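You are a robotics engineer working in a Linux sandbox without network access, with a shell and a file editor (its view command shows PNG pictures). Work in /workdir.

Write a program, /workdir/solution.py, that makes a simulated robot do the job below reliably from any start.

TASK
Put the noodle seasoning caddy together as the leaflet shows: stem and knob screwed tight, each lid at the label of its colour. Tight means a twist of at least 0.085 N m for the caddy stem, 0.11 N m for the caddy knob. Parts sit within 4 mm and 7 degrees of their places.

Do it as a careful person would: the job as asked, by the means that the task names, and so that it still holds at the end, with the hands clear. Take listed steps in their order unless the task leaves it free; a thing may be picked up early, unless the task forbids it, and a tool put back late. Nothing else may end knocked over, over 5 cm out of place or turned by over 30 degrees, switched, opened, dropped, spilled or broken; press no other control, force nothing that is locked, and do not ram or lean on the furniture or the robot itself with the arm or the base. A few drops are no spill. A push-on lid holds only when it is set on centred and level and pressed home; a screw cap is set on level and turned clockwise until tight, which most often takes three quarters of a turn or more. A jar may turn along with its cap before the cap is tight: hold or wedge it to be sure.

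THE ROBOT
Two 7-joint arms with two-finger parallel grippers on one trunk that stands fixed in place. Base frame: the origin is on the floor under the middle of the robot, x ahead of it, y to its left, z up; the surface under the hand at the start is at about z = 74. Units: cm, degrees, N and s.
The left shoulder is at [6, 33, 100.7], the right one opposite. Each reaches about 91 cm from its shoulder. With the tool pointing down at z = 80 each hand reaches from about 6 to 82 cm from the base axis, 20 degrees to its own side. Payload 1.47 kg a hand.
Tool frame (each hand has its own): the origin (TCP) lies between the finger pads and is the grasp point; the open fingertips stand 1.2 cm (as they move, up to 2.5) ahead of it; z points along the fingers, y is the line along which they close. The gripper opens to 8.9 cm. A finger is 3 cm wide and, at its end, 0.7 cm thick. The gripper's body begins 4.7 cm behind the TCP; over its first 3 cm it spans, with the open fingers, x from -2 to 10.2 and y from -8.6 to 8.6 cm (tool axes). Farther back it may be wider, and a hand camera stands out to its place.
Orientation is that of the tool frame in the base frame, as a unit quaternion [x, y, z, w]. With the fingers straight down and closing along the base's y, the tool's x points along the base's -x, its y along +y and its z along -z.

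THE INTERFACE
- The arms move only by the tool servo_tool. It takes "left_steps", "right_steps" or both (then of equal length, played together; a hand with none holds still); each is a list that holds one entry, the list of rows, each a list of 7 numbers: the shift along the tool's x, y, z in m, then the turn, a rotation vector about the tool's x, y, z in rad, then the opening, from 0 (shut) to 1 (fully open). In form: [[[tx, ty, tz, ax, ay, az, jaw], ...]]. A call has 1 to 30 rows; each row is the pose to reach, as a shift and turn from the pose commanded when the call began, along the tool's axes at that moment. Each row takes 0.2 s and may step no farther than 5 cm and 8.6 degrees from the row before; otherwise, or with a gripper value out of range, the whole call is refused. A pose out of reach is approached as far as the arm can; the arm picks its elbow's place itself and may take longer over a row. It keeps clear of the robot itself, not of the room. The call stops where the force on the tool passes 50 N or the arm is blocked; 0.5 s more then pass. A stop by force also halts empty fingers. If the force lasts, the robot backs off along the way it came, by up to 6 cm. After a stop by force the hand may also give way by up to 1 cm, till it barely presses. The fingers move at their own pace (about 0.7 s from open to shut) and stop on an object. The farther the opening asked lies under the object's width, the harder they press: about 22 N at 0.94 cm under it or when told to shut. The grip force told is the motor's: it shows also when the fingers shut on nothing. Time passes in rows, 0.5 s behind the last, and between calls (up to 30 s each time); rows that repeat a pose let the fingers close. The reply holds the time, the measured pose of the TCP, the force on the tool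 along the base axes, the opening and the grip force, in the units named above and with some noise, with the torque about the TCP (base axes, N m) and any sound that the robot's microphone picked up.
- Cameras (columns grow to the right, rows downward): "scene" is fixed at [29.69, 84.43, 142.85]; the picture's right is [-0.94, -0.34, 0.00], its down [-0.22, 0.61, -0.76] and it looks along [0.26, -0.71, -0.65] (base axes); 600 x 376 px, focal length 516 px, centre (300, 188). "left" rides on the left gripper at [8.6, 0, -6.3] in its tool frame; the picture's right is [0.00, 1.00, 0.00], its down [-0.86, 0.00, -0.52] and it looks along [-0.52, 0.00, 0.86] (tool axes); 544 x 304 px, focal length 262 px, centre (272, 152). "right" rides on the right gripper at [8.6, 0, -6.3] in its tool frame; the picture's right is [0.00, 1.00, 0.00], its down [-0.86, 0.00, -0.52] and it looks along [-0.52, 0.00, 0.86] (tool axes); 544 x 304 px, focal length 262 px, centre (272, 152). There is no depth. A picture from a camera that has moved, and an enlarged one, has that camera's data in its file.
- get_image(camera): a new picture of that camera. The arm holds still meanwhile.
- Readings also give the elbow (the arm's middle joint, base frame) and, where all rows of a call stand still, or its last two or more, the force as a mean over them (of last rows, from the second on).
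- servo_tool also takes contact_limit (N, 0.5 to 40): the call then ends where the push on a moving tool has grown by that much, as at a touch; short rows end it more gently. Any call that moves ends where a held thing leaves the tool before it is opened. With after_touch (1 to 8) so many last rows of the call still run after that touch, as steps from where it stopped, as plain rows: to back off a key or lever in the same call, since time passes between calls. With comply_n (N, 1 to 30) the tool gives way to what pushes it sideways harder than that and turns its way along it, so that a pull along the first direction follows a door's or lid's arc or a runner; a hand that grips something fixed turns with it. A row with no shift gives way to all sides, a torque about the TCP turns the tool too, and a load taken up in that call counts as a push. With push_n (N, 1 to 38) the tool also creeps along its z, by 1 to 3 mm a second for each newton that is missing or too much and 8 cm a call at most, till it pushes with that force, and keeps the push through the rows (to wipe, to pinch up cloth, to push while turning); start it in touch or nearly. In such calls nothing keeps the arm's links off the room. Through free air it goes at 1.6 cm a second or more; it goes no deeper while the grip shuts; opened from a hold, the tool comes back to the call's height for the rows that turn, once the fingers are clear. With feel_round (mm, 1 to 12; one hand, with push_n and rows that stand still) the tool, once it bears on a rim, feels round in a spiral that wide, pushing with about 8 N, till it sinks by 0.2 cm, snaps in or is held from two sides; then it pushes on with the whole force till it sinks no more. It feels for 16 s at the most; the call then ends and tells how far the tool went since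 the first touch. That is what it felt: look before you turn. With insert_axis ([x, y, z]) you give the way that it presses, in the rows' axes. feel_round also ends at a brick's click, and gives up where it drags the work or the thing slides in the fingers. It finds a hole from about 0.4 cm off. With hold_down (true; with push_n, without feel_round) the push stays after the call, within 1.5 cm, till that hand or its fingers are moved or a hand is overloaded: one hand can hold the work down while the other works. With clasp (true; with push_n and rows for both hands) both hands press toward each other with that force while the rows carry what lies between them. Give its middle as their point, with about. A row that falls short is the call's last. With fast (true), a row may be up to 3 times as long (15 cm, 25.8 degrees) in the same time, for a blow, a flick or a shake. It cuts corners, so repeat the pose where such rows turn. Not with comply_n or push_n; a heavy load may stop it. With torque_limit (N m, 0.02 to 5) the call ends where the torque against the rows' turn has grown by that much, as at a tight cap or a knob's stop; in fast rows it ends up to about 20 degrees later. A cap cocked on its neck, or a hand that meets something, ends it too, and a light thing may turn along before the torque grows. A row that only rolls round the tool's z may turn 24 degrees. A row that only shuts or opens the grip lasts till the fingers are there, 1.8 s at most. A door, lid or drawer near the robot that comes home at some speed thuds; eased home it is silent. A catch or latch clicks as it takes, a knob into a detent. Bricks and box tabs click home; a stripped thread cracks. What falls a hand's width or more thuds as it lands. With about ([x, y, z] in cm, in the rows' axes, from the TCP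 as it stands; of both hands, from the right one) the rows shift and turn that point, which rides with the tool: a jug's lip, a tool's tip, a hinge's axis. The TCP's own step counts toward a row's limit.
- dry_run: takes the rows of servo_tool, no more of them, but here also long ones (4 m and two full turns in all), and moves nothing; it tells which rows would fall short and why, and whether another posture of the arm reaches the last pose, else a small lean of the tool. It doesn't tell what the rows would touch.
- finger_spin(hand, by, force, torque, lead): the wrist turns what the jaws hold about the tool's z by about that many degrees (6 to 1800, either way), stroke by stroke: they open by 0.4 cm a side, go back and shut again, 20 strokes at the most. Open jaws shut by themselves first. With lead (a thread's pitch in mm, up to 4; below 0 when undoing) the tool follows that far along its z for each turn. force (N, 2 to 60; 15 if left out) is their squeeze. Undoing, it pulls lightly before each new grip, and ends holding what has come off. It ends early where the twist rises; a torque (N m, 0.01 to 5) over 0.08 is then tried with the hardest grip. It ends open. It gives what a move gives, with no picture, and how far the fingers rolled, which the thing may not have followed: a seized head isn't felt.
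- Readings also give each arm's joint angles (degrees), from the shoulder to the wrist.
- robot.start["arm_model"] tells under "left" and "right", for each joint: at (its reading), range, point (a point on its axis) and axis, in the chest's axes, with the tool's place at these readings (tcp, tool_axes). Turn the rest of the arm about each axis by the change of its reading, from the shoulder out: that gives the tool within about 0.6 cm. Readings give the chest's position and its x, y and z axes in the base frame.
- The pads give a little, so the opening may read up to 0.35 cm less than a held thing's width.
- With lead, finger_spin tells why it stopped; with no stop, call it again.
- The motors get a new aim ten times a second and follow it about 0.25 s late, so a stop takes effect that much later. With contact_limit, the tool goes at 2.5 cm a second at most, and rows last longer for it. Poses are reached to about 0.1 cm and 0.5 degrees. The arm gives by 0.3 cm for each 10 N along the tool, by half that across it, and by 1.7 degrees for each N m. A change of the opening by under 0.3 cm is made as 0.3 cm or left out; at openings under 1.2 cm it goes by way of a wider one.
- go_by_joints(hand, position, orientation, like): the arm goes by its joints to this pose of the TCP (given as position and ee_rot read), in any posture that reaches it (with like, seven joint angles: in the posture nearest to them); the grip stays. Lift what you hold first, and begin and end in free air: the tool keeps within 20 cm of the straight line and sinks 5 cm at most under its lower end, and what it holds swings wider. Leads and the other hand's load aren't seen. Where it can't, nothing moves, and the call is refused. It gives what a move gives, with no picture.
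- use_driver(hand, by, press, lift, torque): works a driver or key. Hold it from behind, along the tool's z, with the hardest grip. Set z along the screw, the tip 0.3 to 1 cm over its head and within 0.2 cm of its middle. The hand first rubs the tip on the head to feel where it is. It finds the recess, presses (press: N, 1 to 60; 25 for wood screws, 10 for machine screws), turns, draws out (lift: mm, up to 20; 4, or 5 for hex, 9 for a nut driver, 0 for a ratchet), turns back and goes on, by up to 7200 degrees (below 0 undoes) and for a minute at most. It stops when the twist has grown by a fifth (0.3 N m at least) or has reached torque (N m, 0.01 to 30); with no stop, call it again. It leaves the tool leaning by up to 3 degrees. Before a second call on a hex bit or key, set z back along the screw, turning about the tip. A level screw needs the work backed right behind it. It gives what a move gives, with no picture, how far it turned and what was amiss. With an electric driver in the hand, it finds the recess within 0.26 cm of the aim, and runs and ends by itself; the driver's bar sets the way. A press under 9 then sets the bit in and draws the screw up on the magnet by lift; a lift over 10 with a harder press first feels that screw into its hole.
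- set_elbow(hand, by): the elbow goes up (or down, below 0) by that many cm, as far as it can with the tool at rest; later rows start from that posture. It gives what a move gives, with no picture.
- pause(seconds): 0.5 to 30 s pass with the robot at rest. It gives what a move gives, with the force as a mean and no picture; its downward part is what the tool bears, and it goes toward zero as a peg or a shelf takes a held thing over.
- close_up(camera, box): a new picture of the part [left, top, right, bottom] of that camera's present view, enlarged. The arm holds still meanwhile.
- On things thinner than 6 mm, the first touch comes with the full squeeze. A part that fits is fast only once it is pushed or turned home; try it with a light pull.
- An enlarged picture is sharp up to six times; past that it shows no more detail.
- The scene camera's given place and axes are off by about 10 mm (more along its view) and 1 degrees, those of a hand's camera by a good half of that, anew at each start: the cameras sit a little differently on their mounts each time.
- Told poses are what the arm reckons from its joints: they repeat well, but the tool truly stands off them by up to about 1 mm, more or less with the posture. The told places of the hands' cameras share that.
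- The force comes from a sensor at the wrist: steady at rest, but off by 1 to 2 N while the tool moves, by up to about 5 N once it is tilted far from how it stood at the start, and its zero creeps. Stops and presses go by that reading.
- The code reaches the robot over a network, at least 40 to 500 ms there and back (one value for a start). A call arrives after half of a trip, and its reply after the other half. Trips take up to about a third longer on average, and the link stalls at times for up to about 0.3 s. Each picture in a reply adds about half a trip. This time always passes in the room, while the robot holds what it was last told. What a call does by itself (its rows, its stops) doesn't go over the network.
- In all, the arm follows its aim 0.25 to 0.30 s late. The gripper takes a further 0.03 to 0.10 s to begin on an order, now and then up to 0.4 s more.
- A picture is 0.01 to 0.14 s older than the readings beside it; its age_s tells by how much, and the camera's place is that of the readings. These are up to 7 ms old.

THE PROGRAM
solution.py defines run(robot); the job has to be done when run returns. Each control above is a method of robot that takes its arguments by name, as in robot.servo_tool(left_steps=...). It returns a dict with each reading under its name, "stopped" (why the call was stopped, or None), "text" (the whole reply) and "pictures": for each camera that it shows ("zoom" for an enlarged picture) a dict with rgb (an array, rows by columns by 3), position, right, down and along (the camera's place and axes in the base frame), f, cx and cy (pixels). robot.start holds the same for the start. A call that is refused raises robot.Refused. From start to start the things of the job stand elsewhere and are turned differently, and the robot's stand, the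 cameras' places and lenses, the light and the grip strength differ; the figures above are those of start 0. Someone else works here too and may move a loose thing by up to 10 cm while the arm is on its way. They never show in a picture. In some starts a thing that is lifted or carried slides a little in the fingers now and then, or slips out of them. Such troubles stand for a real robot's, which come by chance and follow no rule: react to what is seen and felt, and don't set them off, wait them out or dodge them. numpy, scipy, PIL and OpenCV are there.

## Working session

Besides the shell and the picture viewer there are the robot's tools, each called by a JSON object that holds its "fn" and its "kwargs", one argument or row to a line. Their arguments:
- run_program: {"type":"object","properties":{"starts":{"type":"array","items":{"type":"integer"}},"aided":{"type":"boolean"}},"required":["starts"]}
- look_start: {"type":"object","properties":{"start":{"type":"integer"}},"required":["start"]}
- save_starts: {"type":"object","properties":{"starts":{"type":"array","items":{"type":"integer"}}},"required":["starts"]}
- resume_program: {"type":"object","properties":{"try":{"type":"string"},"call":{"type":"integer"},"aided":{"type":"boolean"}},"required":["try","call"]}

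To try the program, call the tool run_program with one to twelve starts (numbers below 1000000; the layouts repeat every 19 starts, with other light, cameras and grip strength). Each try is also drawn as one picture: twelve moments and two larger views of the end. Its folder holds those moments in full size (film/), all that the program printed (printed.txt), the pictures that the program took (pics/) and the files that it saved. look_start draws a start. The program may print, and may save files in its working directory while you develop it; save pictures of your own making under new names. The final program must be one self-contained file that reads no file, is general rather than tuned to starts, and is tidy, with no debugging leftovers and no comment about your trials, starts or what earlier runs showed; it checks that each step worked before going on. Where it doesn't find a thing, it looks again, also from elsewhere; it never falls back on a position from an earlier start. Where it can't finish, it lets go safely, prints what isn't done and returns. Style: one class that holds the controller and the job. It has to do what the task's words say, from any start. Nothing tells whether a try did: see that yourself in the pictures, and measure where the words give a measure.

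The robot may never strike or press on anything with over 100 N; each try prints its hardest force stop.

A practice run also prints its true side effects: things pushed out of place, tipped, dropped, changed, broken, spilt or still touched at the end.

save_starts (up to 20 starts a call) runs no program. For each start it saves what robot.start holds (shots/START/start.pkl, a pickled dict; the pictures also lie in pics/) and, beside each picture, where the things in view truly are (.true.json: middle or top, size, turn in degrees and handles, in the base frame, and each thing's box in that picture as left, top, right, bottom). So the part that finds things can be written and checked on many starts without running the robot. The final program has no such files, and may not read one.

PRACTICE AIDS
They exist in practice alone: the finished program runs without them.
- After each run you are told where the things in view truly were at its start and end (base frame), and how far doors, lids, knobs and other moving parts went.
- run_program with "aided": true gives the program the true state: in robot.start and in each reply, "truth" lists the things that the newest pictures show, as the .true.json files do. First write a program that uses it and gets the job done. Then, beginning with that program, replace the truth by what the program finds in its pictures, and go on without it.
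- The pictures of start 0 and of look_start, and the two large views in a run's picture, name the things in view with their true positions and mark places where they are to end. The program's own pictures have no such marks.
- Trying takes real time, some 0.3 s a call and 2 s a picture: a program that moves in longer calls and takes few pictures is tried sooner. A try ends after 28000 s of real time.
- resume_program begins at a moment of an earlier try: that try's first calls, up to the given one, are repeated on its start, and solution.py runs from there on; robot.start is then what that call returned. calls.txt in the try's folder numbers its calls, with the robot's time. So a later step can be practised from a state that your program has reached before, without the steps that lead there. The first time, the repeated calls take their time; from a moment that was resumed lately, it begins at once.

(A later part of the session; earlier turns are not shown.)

View /workdir/v/a.png

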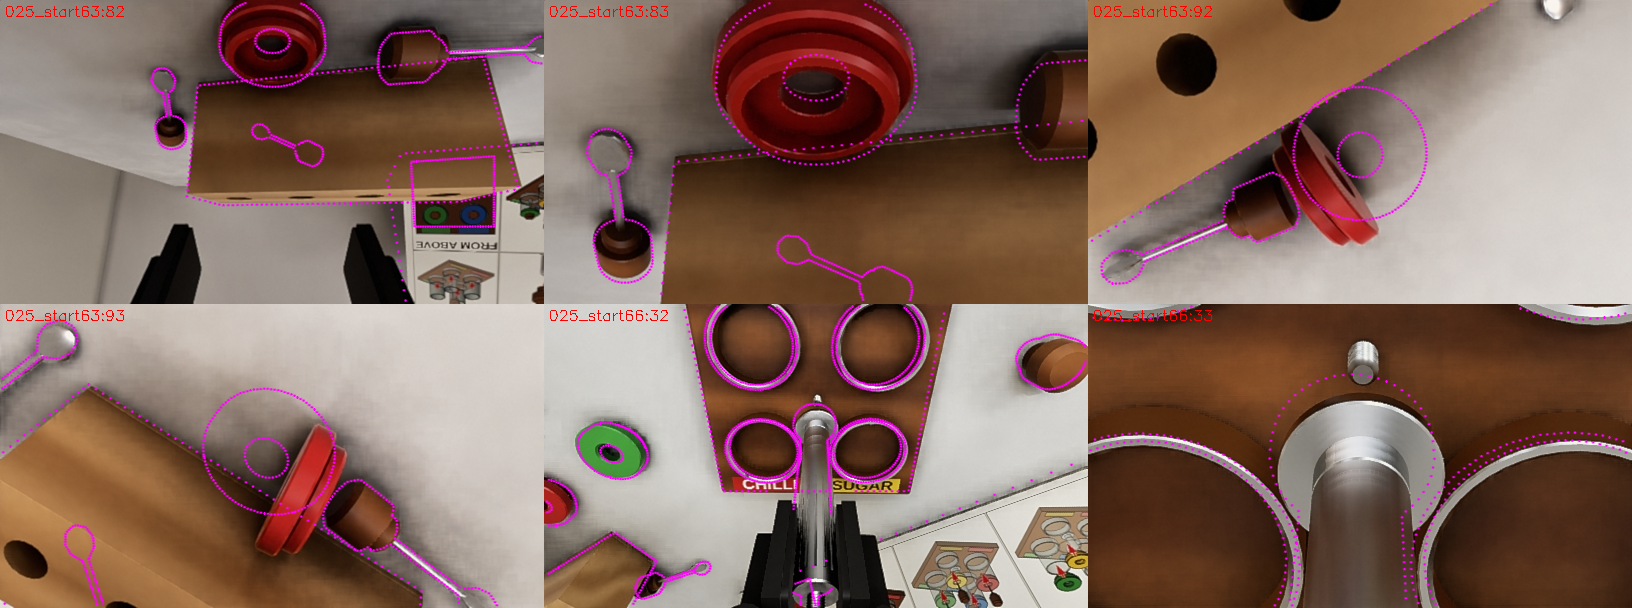

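```bash
cd /workdir && wc -l src/*.py && cat src/1_geom.py src/2_shapes.py src/3_vision.py
```

```text
   89 src/1_geom.py
   78 src/2_shapes.py
  217 src/3_vision.py
  310 src/4_find.py
  118 src/5_hand.py
  182 src/6_plan.py
  197 src/7_robot.py
  205 src/8_look.py
  368 src/9_job.py
 1764 total
"""Puts the noodle seasoning caddy together: stem, knob, pots, lids, spoons.

Every part is found by matching its known shape to the hand cameras' pictures. Grasps are
chosen with a model of the hand, so that it keeps clear of everything else on the table.
Lengths are in cm, angles in degrees, forces in N and torques in N m.
"""
from collections import Counter
from functools import cache
from types import SimpleNamespace

import cv2
import numpy as np
from scipy.optimize import least_squares, linear_sum_assignment
from scipy.spatial.transform import Rotation

UP = np.array([0.0, 0.0, 1.0])
TABLE = 74.0


# ---------------------------------------------------------------- geometry

def unit(vector):
    return vector / np.maximum(np.linalg.norm(vector, axis=-1, keepdims=True), 1e-9)


def dot(a, b):
    return (a * b).sum(axis=-1, keepdims=True)


def heading(angle):
    return np.array([np.cos(np.radians(angle)), np.sin(np.radians(angle)), 0.0])


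def bearing(vector):
    return np.degrees(np.arctan2(vector[1], vector[0]))


def wrap(angle):
    return (angle + 180) % 360 - 180


def gap(a, b):
    """Distance between two points as seen from above."""
    return np.hypot(a[0] - b[0], a[1] - b[1])


def frame(position=(0, 0, 0), turn=(0, 0, 0)):
    """A pose as a 4 x 4 matrix, from a position and a rotation vector."""
    pose = np.eye(4)
    pose[:3, :3] = cv2.Rodrigues(np.radians(np.asarray(turn, float)))[0]
    pose[:3, 3] = position
    return pose


def carry(pose, points):
    return np.asarray(points, float) @ pose[:3, :3].T + pose[:3, 3]


def shifted(pose, shift):
    return frame(shift) @ pose


def angle_between(a, b):
    return np.degrees(np.arccos(np.clip(unit(a) @ unit(b), -1, 1)))


def tool_pose(position, yaw, lean=(0, 0)):
    """The tool pointing down with its camera toward yaw, its fingers then swung toward lean."""
    return frame(position, (lean[1], -lean[0], 0)) @ frame(turn=yaw * UP) @ np.diag([1, -1, -1, 1])


def yaw_and_lean(pose):
    lean = unit(pose[:2, 2]) * angle_between(pose[:3, 2], -UP)
    return bearing((frame(turn=(-lean[1], lean[0], 0)) @ pose)[:3, 0]), lean


def circle(radius, z, count=32):
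    angles = np.linspace(0, 2 * np.pi, count, endpoint=False)
    return np.column_stack([radius * np.cos(angles), radius * np.sin(angles), np.full(count, z)])


def lathe(*profile):
    """The corners of a convex turned piece, from (radius, z) pairs."""
    return np.vstack([circle(radius, z) for radius, z in profile])


def lattice(xs, ys, zs):
    return np.array([[x, y, z] for x in xs for y in ys for z in zs], float)

# ---------------------------------------------------------------- the parts

PAINTS = ("red", "yellow", "green", "blue")
PARTS = ("stem", "knob", *["pot"] * 4, *PAINTS, *["spoon"] * 4)
TRAY_TOP, STEM_SHOULDER, POT_HEIGHT, LID_PLUG, LID_HEIGHT = 1.6, 11.5, 6.8, 0.7, 1.6
SPOON_LENGTH, SPOON_HEAD = 7.0, 2.0
RINGS = lattice((-4.33, 4.33), (-4.33, 4.33), [TRAY_TOP])
LABELS = lattice((-4.3, 4.3), (-8.5, 8.5), [TRAY_TOP])
LEAFLET_FACE = frame(turn=(0, -62, 0))
LEAFLET_PLAN = carry(LEAFLET_FACE, [(1.2, -10.8, 0), (1.2, -19.9, 0), (10.4, -19.9, 0), (10.4, -10.8, 0)])


def shape(solids, marks=()):
    """Convex solids and flat outlines with their colours. An outline has its colour on its left."""
    return SimpleNamespace(solids=solids, marks=marks)


def lid_shape(paint):
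    return shape([(paint, lathe((2.15, 0), (2.35, 0.2), (2.35, LID_PLUG))),
                  (paint, lathe((2.75, LID_PLUG), (2.75, 1.5), (2.65, LID_HEIGHT)))],
                 [("hole", circle(0.93, 1.45))])


SHAPES = {
    "tray": shape([("wood", lattice((-9.03, 9.03), (-9.84, 9.84), (0.8, 1.2)))],
                  [("shine", bead + ring) for ring in RINGS for bead in (circle(3.14, 1.2), circle(2.84, 0.95)[::-1])]),
    "block": shape([("wood", lattice((-9, 9), (-3, 3), (0, 7.8)))]),
    "leaflet": shape([("paper", np.array([(x, y, z) for x, z in ((0, 0), (14, 26.5), (19.3, 0)) for y in (-21, 21)]))],
                     [("wood", LEAFLET_PLAN[::-1])]),
    "stem": shape([("metal", lathe((1.4, 0), (1.4, 0.35))),
                   ("metal", lathe((0.8, 0.35), (0.8, STEM_SHOULDER))),
                   ("metal", lathe((0.28, STEM_SHOULDER), (0.28, 12.4)))]),
    "knob": shape([("wood", lathe((1.2, 0), (1.2, 1.0))),
                   ("wood", lathe((1.2, 1.0), (1.8, 1.5), (1.8, 2.9), (1.3, 3.4)))]),
    "pot": shape([("glass", lathe((2.7, 0), (2.7, POT_HEIGHT)))],
                 [("glass", circle(2.45, POT_HEIGHT)[::-1])]),
    "spoon": shape([("wood", lathe((1.25, 0), (1.25, 1.7), (0.95, SPOON_HEAD))),
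                    ("wood", lathe((0.6, -0.8), (0.85, -0.55), (0.85, 0))),
                    ("metal", lathe((0.16, -5.1), (0.16, -0.8))),
                    ("metal", lathe((0.2, -SPOON_LENGTH), (0.55, -6.75), (0.73, -6.2), (0.62, -5.65), (0.2, -5.1)))]),
    **{paint: lid_shape(paint) for paint in PAINTS},
}


# How a part lies on its side: the height of its origin, and how steeply its axis rises.
# A lid doesn't stay so, but tips over to stand the right way up.
LYING = {"spoon": (1.24, 8), "stem": (1.42, -3), "knob": (1.8, 0), "pot": (2.7, 0), **dict.fromkeys(PAINTS, (3.2, 15))}
STANCES = {"spoon": ["lying"], "stem": ["standing", "lying"], "knob": ["standing", "lying", "upturned"],
           "pot": ["standing", "lying", "upturned"], **dict.fromkeys(PAINTS, ["standing", "upturned"])}


def name_of(kind):
    return f"{kind} lid" if kind in PAINTS else kind


def corners_of(kind):
    return np.vstack([solid for _, solid in SHAPES[kind].solids])


def turned_over(kind):
    """The half turn that swaps a part's two ends."""
    return frame(corners_of(kind)[:, 2].max() * UP, (180, 0, 0))


def resting_pose(kind, stance, x=0, y=0, yaw=0):
    """How a thing rests on the table. One that lies has its lower end toward yaw."""
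    pose = frame((x, y, TABLE), yaw * UP)
    if stance == "lying":
        height, slope = LYING[kind]
        return pose @ frame(height * UP, (0, slope - 90, 0))
    return pose @ turned_over(kind) if stance == "upturned" else pose


def stance_of(thing):
    if thing.kind == "spoon" or abs(thing.pose[2, 2]) < 0.7:
        return "lying"
    return "standing" if thing.pose[2, 2] > 0 else "upturned"

# ---------------------------------------------------------------- seeing

HUES = {"red": (-2, 11), "wood": (24, 13), "yellow": (50, 10), "green": (125, 40), "blue": (215, 25)}


def ramp(value, low, high):
    return np.clip((value - low) / (high - low), 0, 1)


def likeness(colour, rgb):
    """How much each pixel looks like the colour, from 0 to 1. The bare table reads (1, 1, 1)."""
    hue, _, most = cv2.split(cv2.cvtColor(rgb, cv2.COLOR_RGB2HSV))
    least = rgb.min(axis=-1)
    saturation = (most - least) / (most + 0.06)
    if colour == "glass":
        red, green, blue = cv2.split(rgb)
        tint = np.minimum(green - (red + blue) / 2, green - red) / (green + 0.2)
        return ramp(tint, 0.008, 0.035) * ramp(saturation, 0.45, 0.3)
    if colour == "ink":
        return ramp(least, 0.8, 0.45)
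    if colour in ("metal", "shine", "paper"):
        return ramp(saturation, 0.45, 0.25) * ramp(least, 0.15, 0.4)
    if colour == "hole":
        return ramp(most, 0.9, 0.3)
    middle, spread = HUES[colour]
    return ramp(abs(wrap(hue - middle)), spread + 3, spread - 3) * ramp(saturation, 0.25, 0.45)


def table_colour(rgb):
    """The commonest bright and pale colour in a picture."""
    pixels = rgb[::4, ::4].reshape(-1, 3).astype(float)
    pale = np.ptp(pixels, axis=1) < 0.4 * pixels.max(axis=1)
    return np.median(pixels[pale & (pixels[:, 1] > np.median(pixels[:, 1]))], axis=0)


def make_view(picture, hand, white, mount, blockers):
    """A picture with its colour cast taken out. blockers are the solids of the hand that it may show."""
    told = frame(picture["position"])
    told[:3, :3] = np.column_stack([picture["right"], picture["down"], picture["along"]])
    rgb = np.minimum(picture["rgb"] / white, 250 / white.max()).astype(np.float32)
    return SimpleNamespace(rgb=rgb, told=told, pose=told @ mount,
                           f=picture["f"], centre=np.array([picture["cx"], picture["cy"]]) - 0.5,
                           size=np.array(picture["rgb"].shape[1::-1]), blockers=blockers, hand=hand, maps={})


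def project(view, points, camera=None):
    camera = view.pose if camera is None else camera
    local = (points - camera[:3, 3]) @ camera[:3, :3]
    return view.centre + view.f * local[..., :2] / np.maximum(local[..., 2:], 0.5)


def pixels_per_cm(view, point):
    return view.f / max((point - view.pose[:3, 3]) @ view.pose[:3, 2], 0.5)


def in_picture(view, pixels, margin=0):
    return ((pixels >= margin) & (pixels <= view.size - 1 - margin)).all(axis=-1)


def in_front(view, solid):
    """The corners of what lies in front of the camera of a convex solid."""
    depth = (solid - view.pose[:3, 3]) @ view.pose[:3, 2] - 0.5
    seen = depth >= 0
    share = depth[seen, None] / (depth[seen, None] - depth[~seen])
    cuts = solid[seen, None] + share[..., None] * (solid[~seen] - solid[seen, None])
    return np.vstack([solid[seen], cuts.reshape(-1, 3)])


def cover(view, solids, margin=0):
    """For each pixel the top of the highest of these solids that it shows, or 0; margin widens them."""
    tops = np.zeros(view.size[::-1], np.float32)
    for solid in sorted(solids, key=lambda solid: solid[:, 2].max()):
        corners = in_front(view, solid)
        if len(corners):
            hull = cv2.convexHull(np.round(project(view, corners).clip(-2e4, 2e4)).astype(np.int32))
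            cv2.fillConvexPoly(tops, hull, solid[:, 2].max())
            cv2.polylines(tops, [hull], True, solid[:, 2].max(), int(2 * margin + 1))
    return tops


def solids_of(kind, pose):
    return [carry(pose, solid) for _, solid in SHAPES[kind].solids]


def hidden_under(view, kind, pose, hiders):
    """For each pixel the height under which the hand, or a solid that isn't behind the thing, hides it."""
    ray, margin = pose[:3, 3] - view.pose[:3, 3], 1 + view.f / 150
    farthest = (np.vstack(solids_of(kind, pose)) @ ray).max()
    nearer = [solid for solid in hiders if (solid @ ray).min() < farthest]
    return 2 * cover(view, view.blockers, margin) + cover(view, nearer, margin)


def outline(view, kind, pose, tops):
    """Points of a thing that should show as edges: places in its frame, picture normals, colours.

    tops holds for each pixel the height under which something else hides it.
    """
    form = SHAPES[kind]
    spacing = max(2.5, 0.15 * pixels_per_cm(view, pose[:3, 3]))
    flat = [project(view, solid).astype(np.float32) for solid in solids_of(kind, pose)]
    orders = [cv2.convexHull(pixels, clockwise=True, returnPoints=False)[:, 0] for pixels in flat]
    loops = [(colour, solid[order]) for (colour, solid), order in zip(form.solids, orders)]
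    found = []
    for index, (colour, loop) in enumerate(loops + list(form.marks)):
        loop = np.vstack([loop, loop[:1]])
        steps = np.diff(project(view, carry(pose, loop)), axis=0)
        run = np.r_[0, np.cumsum(np.linalg.norm(steps, axis=1))]
        stations = np.linspace(0, run[-1], int(np.clip(run[-1] / spacing, 8, 160)), endpoint=False)
        points = np.column_stack([np.interp(stations, run, column) for column in loop.T])
        edges = np.minimum(np.searchsorted(run, stations, "right") - 1, len(steps) - 1)
        normals = unit(steps[edges] @ [[0, 1], [-1, 0]])
        places = carry(pose, points)
        pixels = project(view, places)
        keep = in_picture(view, pixels, 2)
        keep[keep] = tops[tuple(np.round(pixels[keep]).astype(int).T[::-1])] < places[keep, 2] + 0.15
        for other, order in enumerate(orders):
            if other != index < len(loops):
                keep[keep] = [cv2.pointPolygonTest(flat[other][order], tuple(pixel), True) < -0.5
                              for pixel in pixels[keep] + normals[keep]]
        if keep.any():
            found.append((points[keep], normals[keep], colour))
    return found


def edge_strength(view, pixels, normals, colour, reach):
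    """For each pixel, how much of an edge of that colour lies at each half pixel along its normal."""
    offsets = np.arange(-2 * reach - 5, 2 * reach + 6) / 2
    places = (pixels[:, None] + offsets[:, None] * normals[:, None]).astype(np.float32)
    side = (0.7 * normals @ [[0, 1], [-1, 0]]).astype(np.float32)[:, None]
    rgb = sum(cv2.remap(view.rgb, places + k * side, None, cv2.INTER_LINEAR, borderMode=cv2.BORDER_REPLICATE)
              for k in (-1, 0, 1)) / 3
    change = rgb[:, 6:-4] - rgb[:, 4:-6]
    alike = likeness(colour, rgb)
    inner, outer = np.maximum(alike[:, :-10], alike[:, 2:-8]), np.minimum(alike[:, 10:], alike[:, 8:-2])
    if colour in ("metal", "paper"):
        return np.abs(change).max(axis=2) * (0.3 + 0.7 * inner)
    if colour == "shine":
        return np.maximum(-change.min(axis=2), 0) * (0.15 + 0.85 * inner * (1 - outer))
    if colour == "hole":
        return np.maximum(change.max(axis=2), 0)
    if colour == "glass":
        tint = np.maximum(change[..., 0] - 0.6 * change[..., 1], 0) * 4 * (0.15 + 0.85 * inner)
        return np.maximum(tint, 0.4 * np.abs(change).min(axis=2))
    return np.abs(change).max(axis=2) * (0.1 + 0.9 * inner * (1 - outer))


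def fit(views, kind, pose, freedoms, hiders=()):
    """Moves a thing until its outline lies on the edges in the views.

    freedoms holds one row for each way it may move: the likely shift and turn (base axes, about
    its origin). Gives the pose, the matches, and the share of the outline that found an edge: all
    told (support), and with its points counted by how much they tell about the freedoms (proof).
    """
    freedoms = np.asarray(freedoms, float)

    def placed(amounts):
        motion = amounts @ freedoms
        result = frame(turn=motion[3:]) @ pose
        result[:3, 3] = pose[:3, 3] + motion[:3]
        return result

    views = [view for view in views if in_picture(view, project(view, pose[:3, 3]), -60)]
    masks = [hidden_under(view, kind, pose, hiders) for view in views]
    amounts = np.zeros(len(freedoms))
    trials = np.random.default_rng(0).normal(size=(1200, len(freedoms))).clip(-2.5, 2.5)
    for doubt in (1.0, 0.35, 0.1, 0.0, 0.0):
        here, nudged = placed(amounts), [placed(amounts + 0.01 * way) for way in np.eye(len(freedoms))]
        groups = []
        for view, mask in zip(views, masks):
            for points, normals, colour in outline(view, kind, here, mask):
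                pixels = project(view, carry(here, points))
                slopes = np.column_stack([((project(view, carry(other, points)) - pixels) * normals).sum(axis=1)
                                          for other in nudged]) / 0.01
                groups.append((view, points, normals, colour, pixels, slopes))
        if sum(len(group[1]) for group in groups) < 12:
            return SimpleNamespace(pose=pose, support=0.0, proof=0.0, matches=[])
        slopes = np.vstack([group[5] for group in groups])
        typical = np.percentile(np.linalg.norm(slopes, axis=1), 80)
        reach = int(min(2.5 * doubt * typical, 70)) + 3
        strength = np.vstack([edge_strength(view, pixels, normals, colour, reach)
                              for view, _, normals, colour, pixels, _ in groups]).astype(np.float32)
        rows = np.arange(len(strength))
        if doubt:
            votes = cv2.GaussianBlur(strength / (strength + 0.08), (0, 1), max(1.0, 0.5 * doubt * typical))
            votes[:, [0, -1]] = np.median(votes)
            every = rows[::1 + len(rows) // 600]
            columns = np.round(2 * (doubt * trials @ slopes[every].T + reach)).astype(int).clip(0, 4 * reach)
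            scores = votes[every, columns].mean(axis=1) * (1 - 0.01 * ((amounts + doubt * trials) ** 2).mean(axis=1))
            amounts = amounts + doubt * trials[np.argsort(scores)[-5:]].mean(axis=0)
            continue
        peak = 1 + (strength * np.hanning(4 * reach + 9)[4:-4])[:, 1:-1].argmax(axis=1)
        before, top, after = (strength[rows, peak + k] for k in (-1, 0, 1))
        offsets = (peak + ((after - before) / (2 * np.maximum(2 * top - before - after, 1e-4))).clip(-1, 1)) / 2 - reach
        weights = top / (top + 0.05)
        step = least_squares(lambda s: np.r_[weights * (slopes @ s - offsets), 0.5 * (amounts + s)],
                             0 * amounts, loss="cauchy", f_scale=0.6).x
        amounts = amounts + step
    good = (np.abs(slopes @ step - offsets) < 1.5) & (top > 0.025)
    matches, first = [], 0
    for view, points, normals, _, pixels, _ in groups:
        span = slice(first, first + len(points))
        first += len(points)
        seen = pixels + offsets[span, None] * normals
        matches.append((view, points[good[span]], normals[good[span]], seen[good[span]]))
    proof = np.mean((good * weights) @ abs(slopes) / (abs(slopes).sum(axis=0) + 1e-6))
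    return SimpleNamespace(pose=placed(amounts), support=good.mean(), proof=proof, matches=matches)


def on_table(shift, turn=0.0):
    """The freedoms of a thing that may slide and turn on the table."""
    return np.diag([shift, shift, 0, 0, 0, turn])[[0, 1, 5] if turn else [0, 1]]


def anyhow(shift, turn):
    return np.diag([shift] * 3 + [turn] * 3)
```

```bash
cd /workdir && cat src/4_find.py src/5_hand.py
```

```text
# ---------------------------------------------------------------- finding things on the table

PLAINEST = ("tray", "leaflet", "block", *PAINTS, "pot", "knob", "spoon", "stem")
CELL, CORNER, CELLS = 0.3, np.array([15.0, -48.0]), (280, 420)
LABEL_SPOTS = lattice((-3, -1, 1, 3), (-0.6, 0.6), [0])


def spots(radii, heights, middle=(0, 0, 0)):
    return np.vstack([circle(radius, z, int(4 + 3 * radius)) for radius in radii for z in heights]) + middle


def border(half_x, half_y, z):
    along = np.linspace(-1, 1, 7)
    return np.vstack([lattice(half_x * along, (-half_y, half_y), [z]), lattice((-half_x, half_x), half_y * along, [z])])


# For each kind: the turns to try, and points round its foot with a colour that speaks for or against it.
PROBES = {
    "tray": (range(0, 180, 3), [
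        ("wood", 0.6, np.vstack([spots([1], [0], ring) for ring in RINGS] + [lattice([-8.2, 0, 8.2], [-6, 6], [1.6])])),
        ("paint", 0.5, np.vstack([label + LABEL_SPOTS for label in LABELS])),
        ("wood", -0.3, border(9.6, 10.4, 1.6))]),
    "block": (range(0, 180, 4), [
        ("wood", 1.0, np.vstack([border(8.4, 2.4, z) for z in (1, 7.5)])),
        ("wood", -0.5, border(10, 4, 7.5))]),
    "leaflet": (range(-45, 46, 2), [
        ("ink", 0.5, carry(LEAFLET_FACE, lattice((2, 4, 6, 8, 9.6), (-19, -16.6, -14, -11.6), [0]))),
        ("ink", 0.5, carry(LEAFLET_FACE, lattice((4.5, 16.5), (-17, -14, -7, -4, 4, 7, 14, 17), [0]))),
        ("ink", -1.0, carry(LEAFLET_FACE, lattice((0.3, 12.5), np.linspace(-20, 20, 9), [0]))),
        ("ink", -0.5, carry(LEAFLET_FACE, lattice((2, 8, 9.6), (-9, -1.5, 1.5, 9, 11.5, 19.5), [0])))]),
    "pot": ([0], [("glass", 1.0, spots((1, 2.3), (1, 3.5, 6.3))), ("glass", -0.5, spots([5], [3.5]))]),
    "stem": ([0], [("contrast", 1.0, spots([0.3], range(1, 12, 2))), ("contrast", -0.7, spots([2.5], (3, 9)))]),
    "lying stem": (range(0, 360, 4), [
        ("contrast", 0.8, np.vstack([lattice(range(-11, 1), [0], [1.2]), lattice([-0.2], (-1, 1), [1.4])])),
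        ("contrast", -0.8, np.vstack([lattice(range(-11, 1, 2), (-2.4, 2.4), [1]), lattice((-15, 2.5), [0], [1])]))]),
    "knob": ([0], [("wood", 1.0, spots((0.7, 1.5), [2.2])), ("wood", -0.7, spots([2.8], [2.2]))]),
    "spoon": (range(0, 360, 6), [
        ("wood", 0.8, spots([0.7], [1.4], (-0.8, 0, 0))),
        ("wood", -0.5, spots([2.4], [1.4], (-0.8, 0, 0))),
        ("contrast", 0.5, np.array([(x, 0, 0.9 if x < 4 else 0.3) for x in (1.5, 2.3, 3.1, 3.9, 4.7, 5.5, 6, 6.4)])),
        ("contrast", -0.3, lattice((3, 4.5), (-1.2, 1.2), [0.9]))]),
    **{paint: ([0], [(paint, 1.0, spots((1.5, 2.3), [1.6])), (paint, -0.7, spots([3.8], [1.6]))]) for paint in PAINTS},
}


def caddy_probes(seats):
    """Probes for a tray whose labels are known, and which these parts may partly hide."""
    lids = [seat for seat in seats if seat.kind in PAINTS]
    return range(0, 360, 3), [
        ("wood", 0.3, lattice([-8.2, 0, 8.2], [-6, 0, 6], [TRAY_TOP])), PROBES["tray"][1][-1],
        *((lid.kind, 0.2, label + LABEL_SPOTS) for lid, label in zip(lids, LABELS)),
        *((lid.kind, 0.2, carry(lid.place, spots([2], [LID_HEIGHT]))) for lid in lids if lid.filled)]


def colour_map(view, colour):
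    """The likeness of a whole picture. Bare metal is told by its contrast with what lies round it."""
    if colour not in view.maps:
        if colour == "contrast":
            grey = view.rgb.mean(axis=2)
            wide, narrow = (np.ones((2 * int(view.f / share) + 1,) * 2, np.uint8) for share in (24, 200))
            ground = cv2.morphologyEx(cv2.medianBlur(grey, 5), cv2.MORPH_CLOSE, wide)
            darker = 1 - cv2.morphologyEx(grey, cv2.MORPH_OPEN, narrow) / (ground + 0.01)
            view.maps[colour] = ramp(darker, 0.07, 0.25) * likeness("metal", view.rgb)
        elif colour == "paint":
            view.maps[colour] = np.max([colour_map(view, paint) for paint in PAINTS], axis=0)
        else:
            view.maps[colour] = likeness(colour, view.rgb)
    return view.maps[colour]


def plan_view(view, image, height):
    """What a picture shows of the level plane at that height over the table, cell by cell."""
    grid = np.array([[0, CELL, CORNER[0]], [CELL, 0, CORNER[1]], [0, 0, TABLE + height], [0, 0, 1]])
    lens = np.array([[view.f, 0, view.centre[0]], [0, view.f, view.centre[1]], [0, 0, 1]])
    return cv2.warpPerspective(image.astype(np.float32), lens @ np.linalg.inv(view.pose)[:3] @ grid, CELLS[::-1],
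                               flags=cv2.INTER_LINEAR | cv2.WARP_INVERSE_MAP)


def candidates(views, yaws, probes, explained=(), doubt=0):
    """The scores and places (x, y, yaw) that suit the probes best, leaving out the explained solids.

    doubt is taken off the scores, cell by cell.
    """
    free = [cover(view, [*view.blockers, *explained], view.f / 130) == 0 for view in views]
    planes, pad = {}, 90
    for colour, _, points in probes:
        for height in set(points[:, 2].round(1)):
            seen = sum(plan_view(view, mask, height) for view, mask in zip(views, free))
            shown = sum(plan_view(view, mask * colour_map(view, colour), height) for view, mask in zip(views, free))
            planes[colour, height] = np.pad(shown / (seen + 0.7), pad)
    best, turn = np.full(CELLS, -1, np.float32), np.zeros(CELLS)
    for yaw in yaws:
        score = np.zeros(CELLS, np.float32)
        for colour, weight, points in probes:
            starts = pad + np.round(carry(frame(turn=yaw * UP), points)[:, :2] / CELL).astype(int)
            score += weight / len(points) * sum(planes[colour, height][row:, column:][:CELLS[0], :CELLS[1]]
                                                for (row, column), height in zip(starts, points[:, 2].round(1)))
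        turn[score > best] = yaw
        best = np.maximum(best, score)
    best -= doubt
    found = []
    for _ in range(4):
        row, column = np.unravel_index(best.argmax(), CELLS)
        found.append((best[row, column], (*CORNER + CELL * np.array([row, column]), turn[row, column])))
        cv2.circle(best, (int(column), int(row)), 6, -1, -1)
    return found


def outside(places):
    """How far each cell lies outside the area that these places span."""
    away = np.ones(CELLS, np.uint8)
    cv2.fillConvexPoly(away, cv2.convexHull(((np.array(places)[:, :2] - CORNER) / CELL)[:, ::-1].astype(np.int32)), 0)
    return CELL * cv2.distanceTransform(away, cv2.DIST_L2, 5)


def unlikely(things):
    """For each cell, how unlikely a small part is there: far from all these things, or inside a big one."""
    corners = {id(thing): np.vstack(solids_of(thing.kind, thing.pose)) for thing in things}
    inside = [outside(corners[id(thing)]) < 1.2 for thing in things if thing.kind in ("leaflet", "block")]
    return 0.6 * ramp(outside(np.vstack(list(corners.values()))), 8, 30) + sum(inside)


def thing_at(kind, pose, moved=False):
    """checked: it is known for sure how the thing stands or lies. moved: the robot has set it down there."""
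    return SimpleNamespace(kind=kind, pose=pose, checked=False, moved=moved)


def hiders_of(thing, things):
    return [solid for other in things if other is not thing for solid in solids_of(other.kind, other.pose)]


def middle_of(thing):
    corners = np.vstack(solids_of(thing.kind, thing.pose))
    return (corners.min(axis=0) + corners.max(axis=0)) / 2


def pieces_of(thing):
    """The middles of a thing's pieces."""
    return np.array([solid.mean(axis=0) for solid in solids_of(thing.kind, thing.pose)])


def bulk_of(kind):
    """The colour and the corners of a thing's biggest piece."""
    return max(SHAPES[kind].solids, key=lambda piece: np.ptp(piece[1], axis=0).prod())


def heart_of(thing):
    return carry(thing.pose, bulk_of(thing.kind)[1].mean(axis=0))


def is_there(views, thing, things, unseen):
    """Whether a thing's colour shows at its place. unseen is the answer if no view shows a good part of that."""
    colour, solid = bulk_of(thing.kind)
    corners, hiders, shares = carry(thing.pose, solid), hiders_of(thing, things), []
    for view in views:
        if colour not in ("metal", "paper") and in_picture(view, project(view, corners)).all():
            whole, tops = cover(view, [corners]) > 0, hidden_under(view, thing.kind, thing.pose, hiders)
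            shown = whole & (tops < corners[:, 2].mean())
            if shown.sum() > 0.6 * whole.sum():
                shares.append(colour_map(view, colour)[shown].mean())
    return np.mean(shares) > (0.1 if colour == "glass" else 0.22) if shares else unseen


def sliding(thing, shift):
    """How a thing may have moved on the table. The turn of a round part that stands doesn't show."""
    turn = {"tray": 5, "block": 4, "leaflet": 2}.get(thing.kind, 10 * (stance_of(thing) == "lying"))
    return on_table(shift, turn * shift)


def find_all(views, kinds, known, refuted, exact, upset):
    """Finds one thing for each of the kinds, the plainest first, so that each explains its part of the views.

    refuted holds earlier finds that a close look didn't bear out. exact: the cameras have been measured.
    upset: parts may have fallen over.
    """
    found = []
    for kind in sorted(kinds, key=PLAINEST.index):
        explained = hiders_of(None, known + found)
        doubt = unlikely(known + found) if kind in ("knob", "stem", "spoon") else 0
        doubt += sum(0.3 * (outside([thing.pose[:3, 3]]) < 3) for thing in refuted if thing.kind == kind)
        sought = [(kind, STANCES.get(kind, ["standing"])[0])] + [("lying stem", "lying")] * (upset and kind == "stem")
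        guesses = [(score, thing_at(kind, resting_pose(kind, stance, *place))) for name, stance in sought
                   for score, place in candidates(views, *PROBES[name], explained, doubt)]
        least = max(0.2, 0.65 * max(score for score, _ in guesses))
        fits = [(score, fit(views, kind, guess.pose, sliding(guess, 0.4), explained))
                for score, guess in guesses if score > least]
        score, best = max(fits, key=lambda pair: pair[0] * (pair[1].support + 0.1), default=(0, None))
        if best and (best.support > 0.3 or not exact or upset and kind in STANCES):
            found.append(thing_at(kind, best.pose))
    return found


def height_of(kind, pose):
    """How far the lowest point of a part's biggest piece is above the table."""
    return carry(pose, bulk_of(kind)[1])[:, 2].min() - TABLE


def is_propped(thing):
    """Whether a spoon lies on something. On the bare table it lies level on its head, or with its bowl down."""
    return thing.kind == "spoon" and not (-0.04 < thing.pose[2, 2] < 0.24 and thing.pose[2, 3] < TABLE + 1.9)


def rested(kind, pose):
    """A round part's pose kept out of the table, and with its x on top if it lies."""
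    pose, axis = pose.copy(), pose[:3, 2]
    if stance_of(thing_at(kind, pose)) == "lying":
        pose[:3, 1] = unit(np.cross(axis, UP))
        pose[:3, 0] = np.cross(pose[:3, 1], axis)
    return shifted(pose, max(-height_of(kind, pose), 0) * UP)


def best_fit(fits):
    return max(fits, key=lambda match: match.support)


def identify(views, thing, hiders):
    """Finds how a part rests by trying all its stances round its rough place. It may be propped up by something.

    A pot looks much the same from both ends, so it is taken to be the way round that it was thought to be.
    """
    kind, fits = thing.kind, []
    for stance in STANCES[kind]:
        for yaw in range(0, 360, 15 if kind == "spoon" else 30) if stance == "lying" else [0]:
            guess = thing_at(kind, resting_pose(kind, stance, yaw=yaw))
            guess.pose = shifted(guess.pose, (heart_of(thing) - heart_of(guess)) * (1, 1, 0))
            fits.append(fit(views, kind, guess.pose, sliding(guess, 0.45 if kind == "spoon" else 0.9), hiders))
    flat = thing_at(kind, best_fit(fits).pose)
    result = fit(views, kind, flat.pose, sliding(flat, 0.15), hiders)
    if kind == "spoon":
        tilting = np.vstack([sliding(flat, 0.25), [0, 0, 0.06, 0, 0, 0], [0, 0, 0, *3 * flat.pose[:3, 1]]])
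        starts = [result.pose @ frame(turn=(0, -tilt, 0)) for tilt in (0, 8, 15, 22, 29)]
        propped = best_fit(fit(views, kind, shifted(start, -height_of(kind, start) * UP), tilting, hiders)
                           for start in starts)
        propped = fit(views, kind, propped.pose, tilting / 2, hiders)
        if abs(propped.pose[2, 2] - result.pose[2, 2]) > 0.08 or propped.support > result.support + 0.1:
            result = propped
    free = fit(views, kind, fit(views, kind, result.pose, anyhow(0.5, 6), hiders).pose, anyhow(0.2, 3), hiders)
    if free.support > result.support + 0.15:
        result = free
    if kind == "pot" and result.pose[:3, 2] @ thing.pose[:3, 2] < 0:
        result.pose = result.pose @ turned_over(kind)
    result.pose = rested(kind, result.pose)
    return result


def fit_held(views, kind, pose, tool):
    """Finds how a part sits in the fingers. It may have slid down or swivelled, if that suits the views better."""
    axes, lever = tool[:3, :3].T, pose[:3, 3] - carry(tool, (0, 0, 1.5))
    slides, turns = np.hstack([axes * [[0.2], [0.08], [0.2]], 0 * axes]), axes * [[0.6], [2.5], [0.6]]
    swivels = np.hstack([np.cross(np.radians(turns), lever), turns])
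    usual = np.vstack([np.r_[0.2 * pose[:3, 2], 0, 0, 0], slides[1], swivels]) if kind == "spoon" else slides
    result = fit(views, kind, pose, usual)
    for rough, lead in ((usual, 0.02), (3 * np.array([slides[0], slides[2], swivels[1]]), 0.15)):
        starts = [fit(views, kind, shifted(pose, -depth * UP), rough).pose for depth in (0, 0.5, 1.0, 1.5, 2.0)]
        other = max((fit(views, kind, start, usual) for start in starts), key=lambda match: match.proof)
        if other.proof > result.proof + lead:
            result = other
    return result


def label_colours(views, tray):
    """The paint of the label beside each ring."""
    votes = np.zeros((len(LABELS), len(PAINTS)))
    for view in views:
        for index, label in enumerate(LABELS):
            pixels = project(view, carry(tray, label + lattice(np.linspace(-3, 3, 15), (-0.5, 0, 0.5), [0])))
            if in_picture(view, pixels).all():
                columns, rows = pixels.round().astype(int).T
                votes[index] += [colour_map(view, paint)[rows, columns].mean() for paint in PAINTS]
    return [PAINTS[index] for index in linear_sum_assignment(votes, maximize=True)[1]]


def camera_mount(views, things, others):
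    """How a hand's camera really sits, from views of the same things from many sides; None if they disagree.

    The other unknowns are the things' height and places, and by how much the tool stands off its told
    poses: by one tilt in all views, and by a little in each. All are counted in their usual sizes.
    """
    sizes = np.r_[[0.55] * 6, 0.03, 0.3, 0.3, [3, 3, 5] * len(things), ([0.04] * 3 + [0.15] * 3) * len(views)]

    def misses(amounts):
        mount, height, tilt, moves, errors = np.split(amounts * sizes, np.cumsum([6, 1, 2, 3 * len(things)]))
        poses = [shifted(thing.pose, (x, y, *height)) @ frame(turn=turn * UP)
                 for thing, (x, y, turn) in zip(things, moves.reshape(-1, 3))]
        result = [amounts]
        for view, error, found in zip(views, errors.reshape(-1, 6), matches):
            tcp = (view.told @ np.linalg.inv(LENS))[:3, 3]
            camera = shifted(view.told, -tcp) @ frame(mount[:3], mount[3:])
            camera = frame(tcp + error[:3], error[3:] + (*tilt, 0)) @ camera
            pixels = np.concatenate([[], *(dot(project(view, carry(poses[index], points), camera) - seen, normals)[:, 0]
                                           for index, _, points, normals, seen in found)])
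            result.append(pixels * np.sqrt(200 / max(len(pixels), 200)))
        return np.concatenate(result)

    amounts, mount = 0 * sizes, np.eye(4)
    for shift in (1.0, 0.3):
        matches = [[] for _ in views]
        for view, found in zip(views, matches):
            view.pose = view.told @ mount
            for index, thing in enumerate(things):
                hiders = hiders_of(thing, others)
                rough = fit([view], thing.kind, thing.pose, on_table(shift, 2 * (thing.kind == "tray")), hiders)
                fine = fit([view], thing.kind, rough.pose, anyhow(0.3, 1), hiders)
                found += [(index, *match) for match in fine.matches if fine.support > 0.5]
        amounts = least_squares(misses, amounts, loss="soft_l1", f_scale=1.5, ftol=1e-5).x
        mount = frame(*np.split((amounts * sizes)[:6], 2))
    errors = amounts[len(amounts) - 6 * len(views):].reshape(-1, 6)
    agreeing = sum(bool(found) and abs(error).max() < 4 for found, error in zip(matches, errors))
    return mount if agreeing >= max(len(views) - 1, 5) else None

# ---------------------------------------------------------------- the hand and the room it needs

HANDS = ("left", "right")
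SHOULDER = {"left": np.array([6, 33, 100.7]), "right": np.array([6, -33, 100.7])}
UPPER_ARM, FOREARM, ELBOW_KINK, WRIST_BEHIND, WRIST_ASIDE = 29.7, 35.2, 12.6, 24.7, 7.6
OTHER, MIRROR = {"left": "right", "right": "left"}, {"left": 1, "right": -1}
LENS = frame((8.6, 0, -6.3), (0, -31.2, 0)) @ frame(turn=90 * UP)
OPEN, HIGH = 8.9, 106.0
PARKS = {"left": tool_pose((28, 56, 110), 45), "right": tool_pose((28, -34, 110), 0)}
SURVEY = {"left": ((44, 22), (72, 22), (72, 48), (44, 48)), "right": ((44, -20), (72, -20), (72, 2), (44, 2))}
# Views for measuring a camera: its roll and distance, and how far and which way the tool leans.
CALIBRATION = ((0, 32, 22, 0), (85, 35, 20, 90), (145, 32, 0, 0), (60, 40, 0, 0), (-30, 40, 0, 0), (-85, 32, 20, -90),
               (-145, 35, 0, 0))
PARKED_ARMS = {"left": ((0, 20), (17, 20), (42, 49), (42, 84), (0, 84)),
               "right": ((0, -22), (41, -27), (41, -64), (0, -64))}


def fingertip(opening):
    """How far the fingertips stand ahead of the TCP: they swing on links as they close."""
    return np.sqrt(5.5 ** 2 - (opening / 2 - 0.9) ** 2) - 2.95


def finger_solids(opening):
    pad, tip = opening / 2, fingertip(opening)
    knee_y, knee_z = (np.interp(opening, (0, 3.3, 6.2, OPEN), ends)
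                      for ends in ((5.2, 6.7, 7.9, 8.7), (-3.7, -4.4, -5.5, -6.8)))
    link = [(pad + 1.4, tip - 4.2), (knee_y, knee_z), (pad + 0.3, tip - 6.5), (5.2, knee_z - 2.6)]
    finger = [lattice((-1.65, 1.65), (pad, pad + 0.7), (tip - 4.05, tip)),
              lattice((-1.1, 1.1), (pad + 0.7, pad + 1.45), (tip - 4.2, tip - 0.9)),
              lattice((-1.45, 1.45), (pad, pad + 1.6), (-4.7, tip - 3.8)),
              np.array([(x, y, z) for x in (-0.8, 0.8) for y, z in link])]
    return finger + [solid * (1, -1, 1) for solid in finger]


def skin(corners, spacing):
    """Points all over the faces of a solid with eight corners, which come in a lattice's order."""
    block = np.reshape(corners, (2, 2, 2, 3))
    counts = [2 + int(np.linalg.norm(np.diff(block, axis=axis), axis=-1).max() / spacing) for axis in range(3)]
    shares = [np.linspace((1, 0), (0, 1), count) for count in counts]
    outer = np.ones(counts, bool)
    outer[1:-1, 1:-1, 1:-1] = False
    return np.einsum("ai,bj,ck,ijkx->abcx", *shares, block)[outer]


BODY = np.vstack([
    skin([(x, y, z) for x0, x1 in ((-3.8, -2.1), (3.8, 2.8)) for y in (-5.2, 5.2)
          for x, z in ((x0, -15.5), (x1, -4.7))], 1.3),
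    skin(lattice((-5.8, -3.3), (-1.75, 1.75), (-12.1, -8.1)), 1.2),
    skin([(x, y, z) for y in (-1.6, 1.6) for x, z in ((7.4, -7.9), (9.7, -6.3), (9.1, -9.9), (11.3, -8.6))], 1.2),
    np.linspace((3.7, 0, -11.5), (8, 0, -8.6), 6),
    *(circle(5, z, 16) for z in range(-30, -15, 2))])


@cache
def finger_points(*openings):
    """Points on the fingers at these openings, densest at their tips."""
    solids = [solid for opening in openings for solid in finger_solids(opening)]
    tips = [lattice(np.linspace(-1.65, 1.65, 12), side * (opening / 2 + np.array([0, 0.35, 0.7])), [fingertip(opening)])
            for opening in openings for side in (-1, 1)]
    return np.vstack([skin(solid, 1.1) for solid in solids] + tips)


def spare_reach(hand, poses):
    """How much farther the arm could stretch with the tool at these poses."""
    along = poses[..., :3, 2]
    line = poses[..., :3, 3] - WRIST_BEHIND * along - SHOULDER[hand]
    aside = np.linalg.norm(np.cross(line, along), axis=-1) - WRIST_ASIDE
    return UPPER_ARM + FOREARM - np.hypot(aside, dot(line, along)[..., 0])


def within_reach(hand, poses, spare=0.4):
    """The poses, drawn level toward the shoulder as far as that is needed to reach them."""
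    poses = poses.copy()
    for _ in range(8):
        inward = unit((SHOULDER[hand] - poses[..., :3, 3] + WRIST_BEHIND * poses[..., :3, 2]) * (1, 1, 0))
        poses[..., :3, 3] += np.maximum(spare - spare_reach(hand, poses), 0)[..., None] * inward
    return poses


def station_poses(hand, stations):
    """The tool poses, kept within reach, for rows of x, y, z, yaw and lean."""
    return within_reach(hand, np.array([tool_pose(row[:3], row[3], row[4:]) for row in stations]))


def posture(hand, poses):
    """Roughly how the arm stands at these poses with its elbow up.

    roll is the camera's direction, counted from straight away from the forearm: the joint ends near
    180. bend is the angle between forearm and tool, below 0 where the wrist would have to flip over.
    elbow is as far back as the elbow may swing if the tool rises from there. joints are the middles
    of balls that hold the wrist, whose housing bulges to the arm's outer side.
    """
    across, closing, along, tcp = (poses[..., :3, column] for column in range(4))
    heel = tcp - WRIST_BEHIND * along
    forearm = unit(heel - SHOULDER[hand])
    for _ in range(4):
        ahead = unit(forearm - dot(forearm, along) * along)
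        wrist = heel - WRIST_ASIDE * ahead
        line = wrist - SHOULDER[hand]
        length = np.sqrt(dot(line, line))
        corner = np.arccos(((FOREARM ** 2 + length ** 2 - UPPER_ARM ** 2) / (2 * FOREARM * length)).clip(-1, 1))
        dip = corner + np.radians(ELBOW_KINK) - np.arcsin(line[..., 2:] / length)
        outward = unit(line * (1, 1, 0))
        forearm = outward * np.cos(dip) - UP * np.sin(dip)
    bend = np.degrees(np.arccos(dot(forearm, along).clip(-1, 1))) * np.sign(dot(ahead, outward) + 0.05)
    roll = np.degrees(np.arctan2(dot(ahead, closing), dot(ahead, across)))
    bulge = 4 * MIRROR[hand] * np.cross(ahead, along)
    return SimpleNamespace(roll=roll[..., 0], bend=bend[..., 0], outward=outward, elbow=wrist - FOREARM * outward,
                           joints=np.stack([heel, wrist, wrist + bulge, wrist + bulge / 2 - 10 * forearm], axis=-2))


def viewpoint(target, yaw, lean, distance, off_axis=22.0):
    """The tool pose from which its camera sees the target that far off, above the fingers."""
    pose = tool_pose((0, 0, 0), yaw, lean)
    ray = np.array([-np.sin(np.radians(off_axis)), 0, np.cos(np.radians(off_axis))])
    return shifted(pose, target - carry(pose, LENS[:3, 3] + distance * ray))
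```

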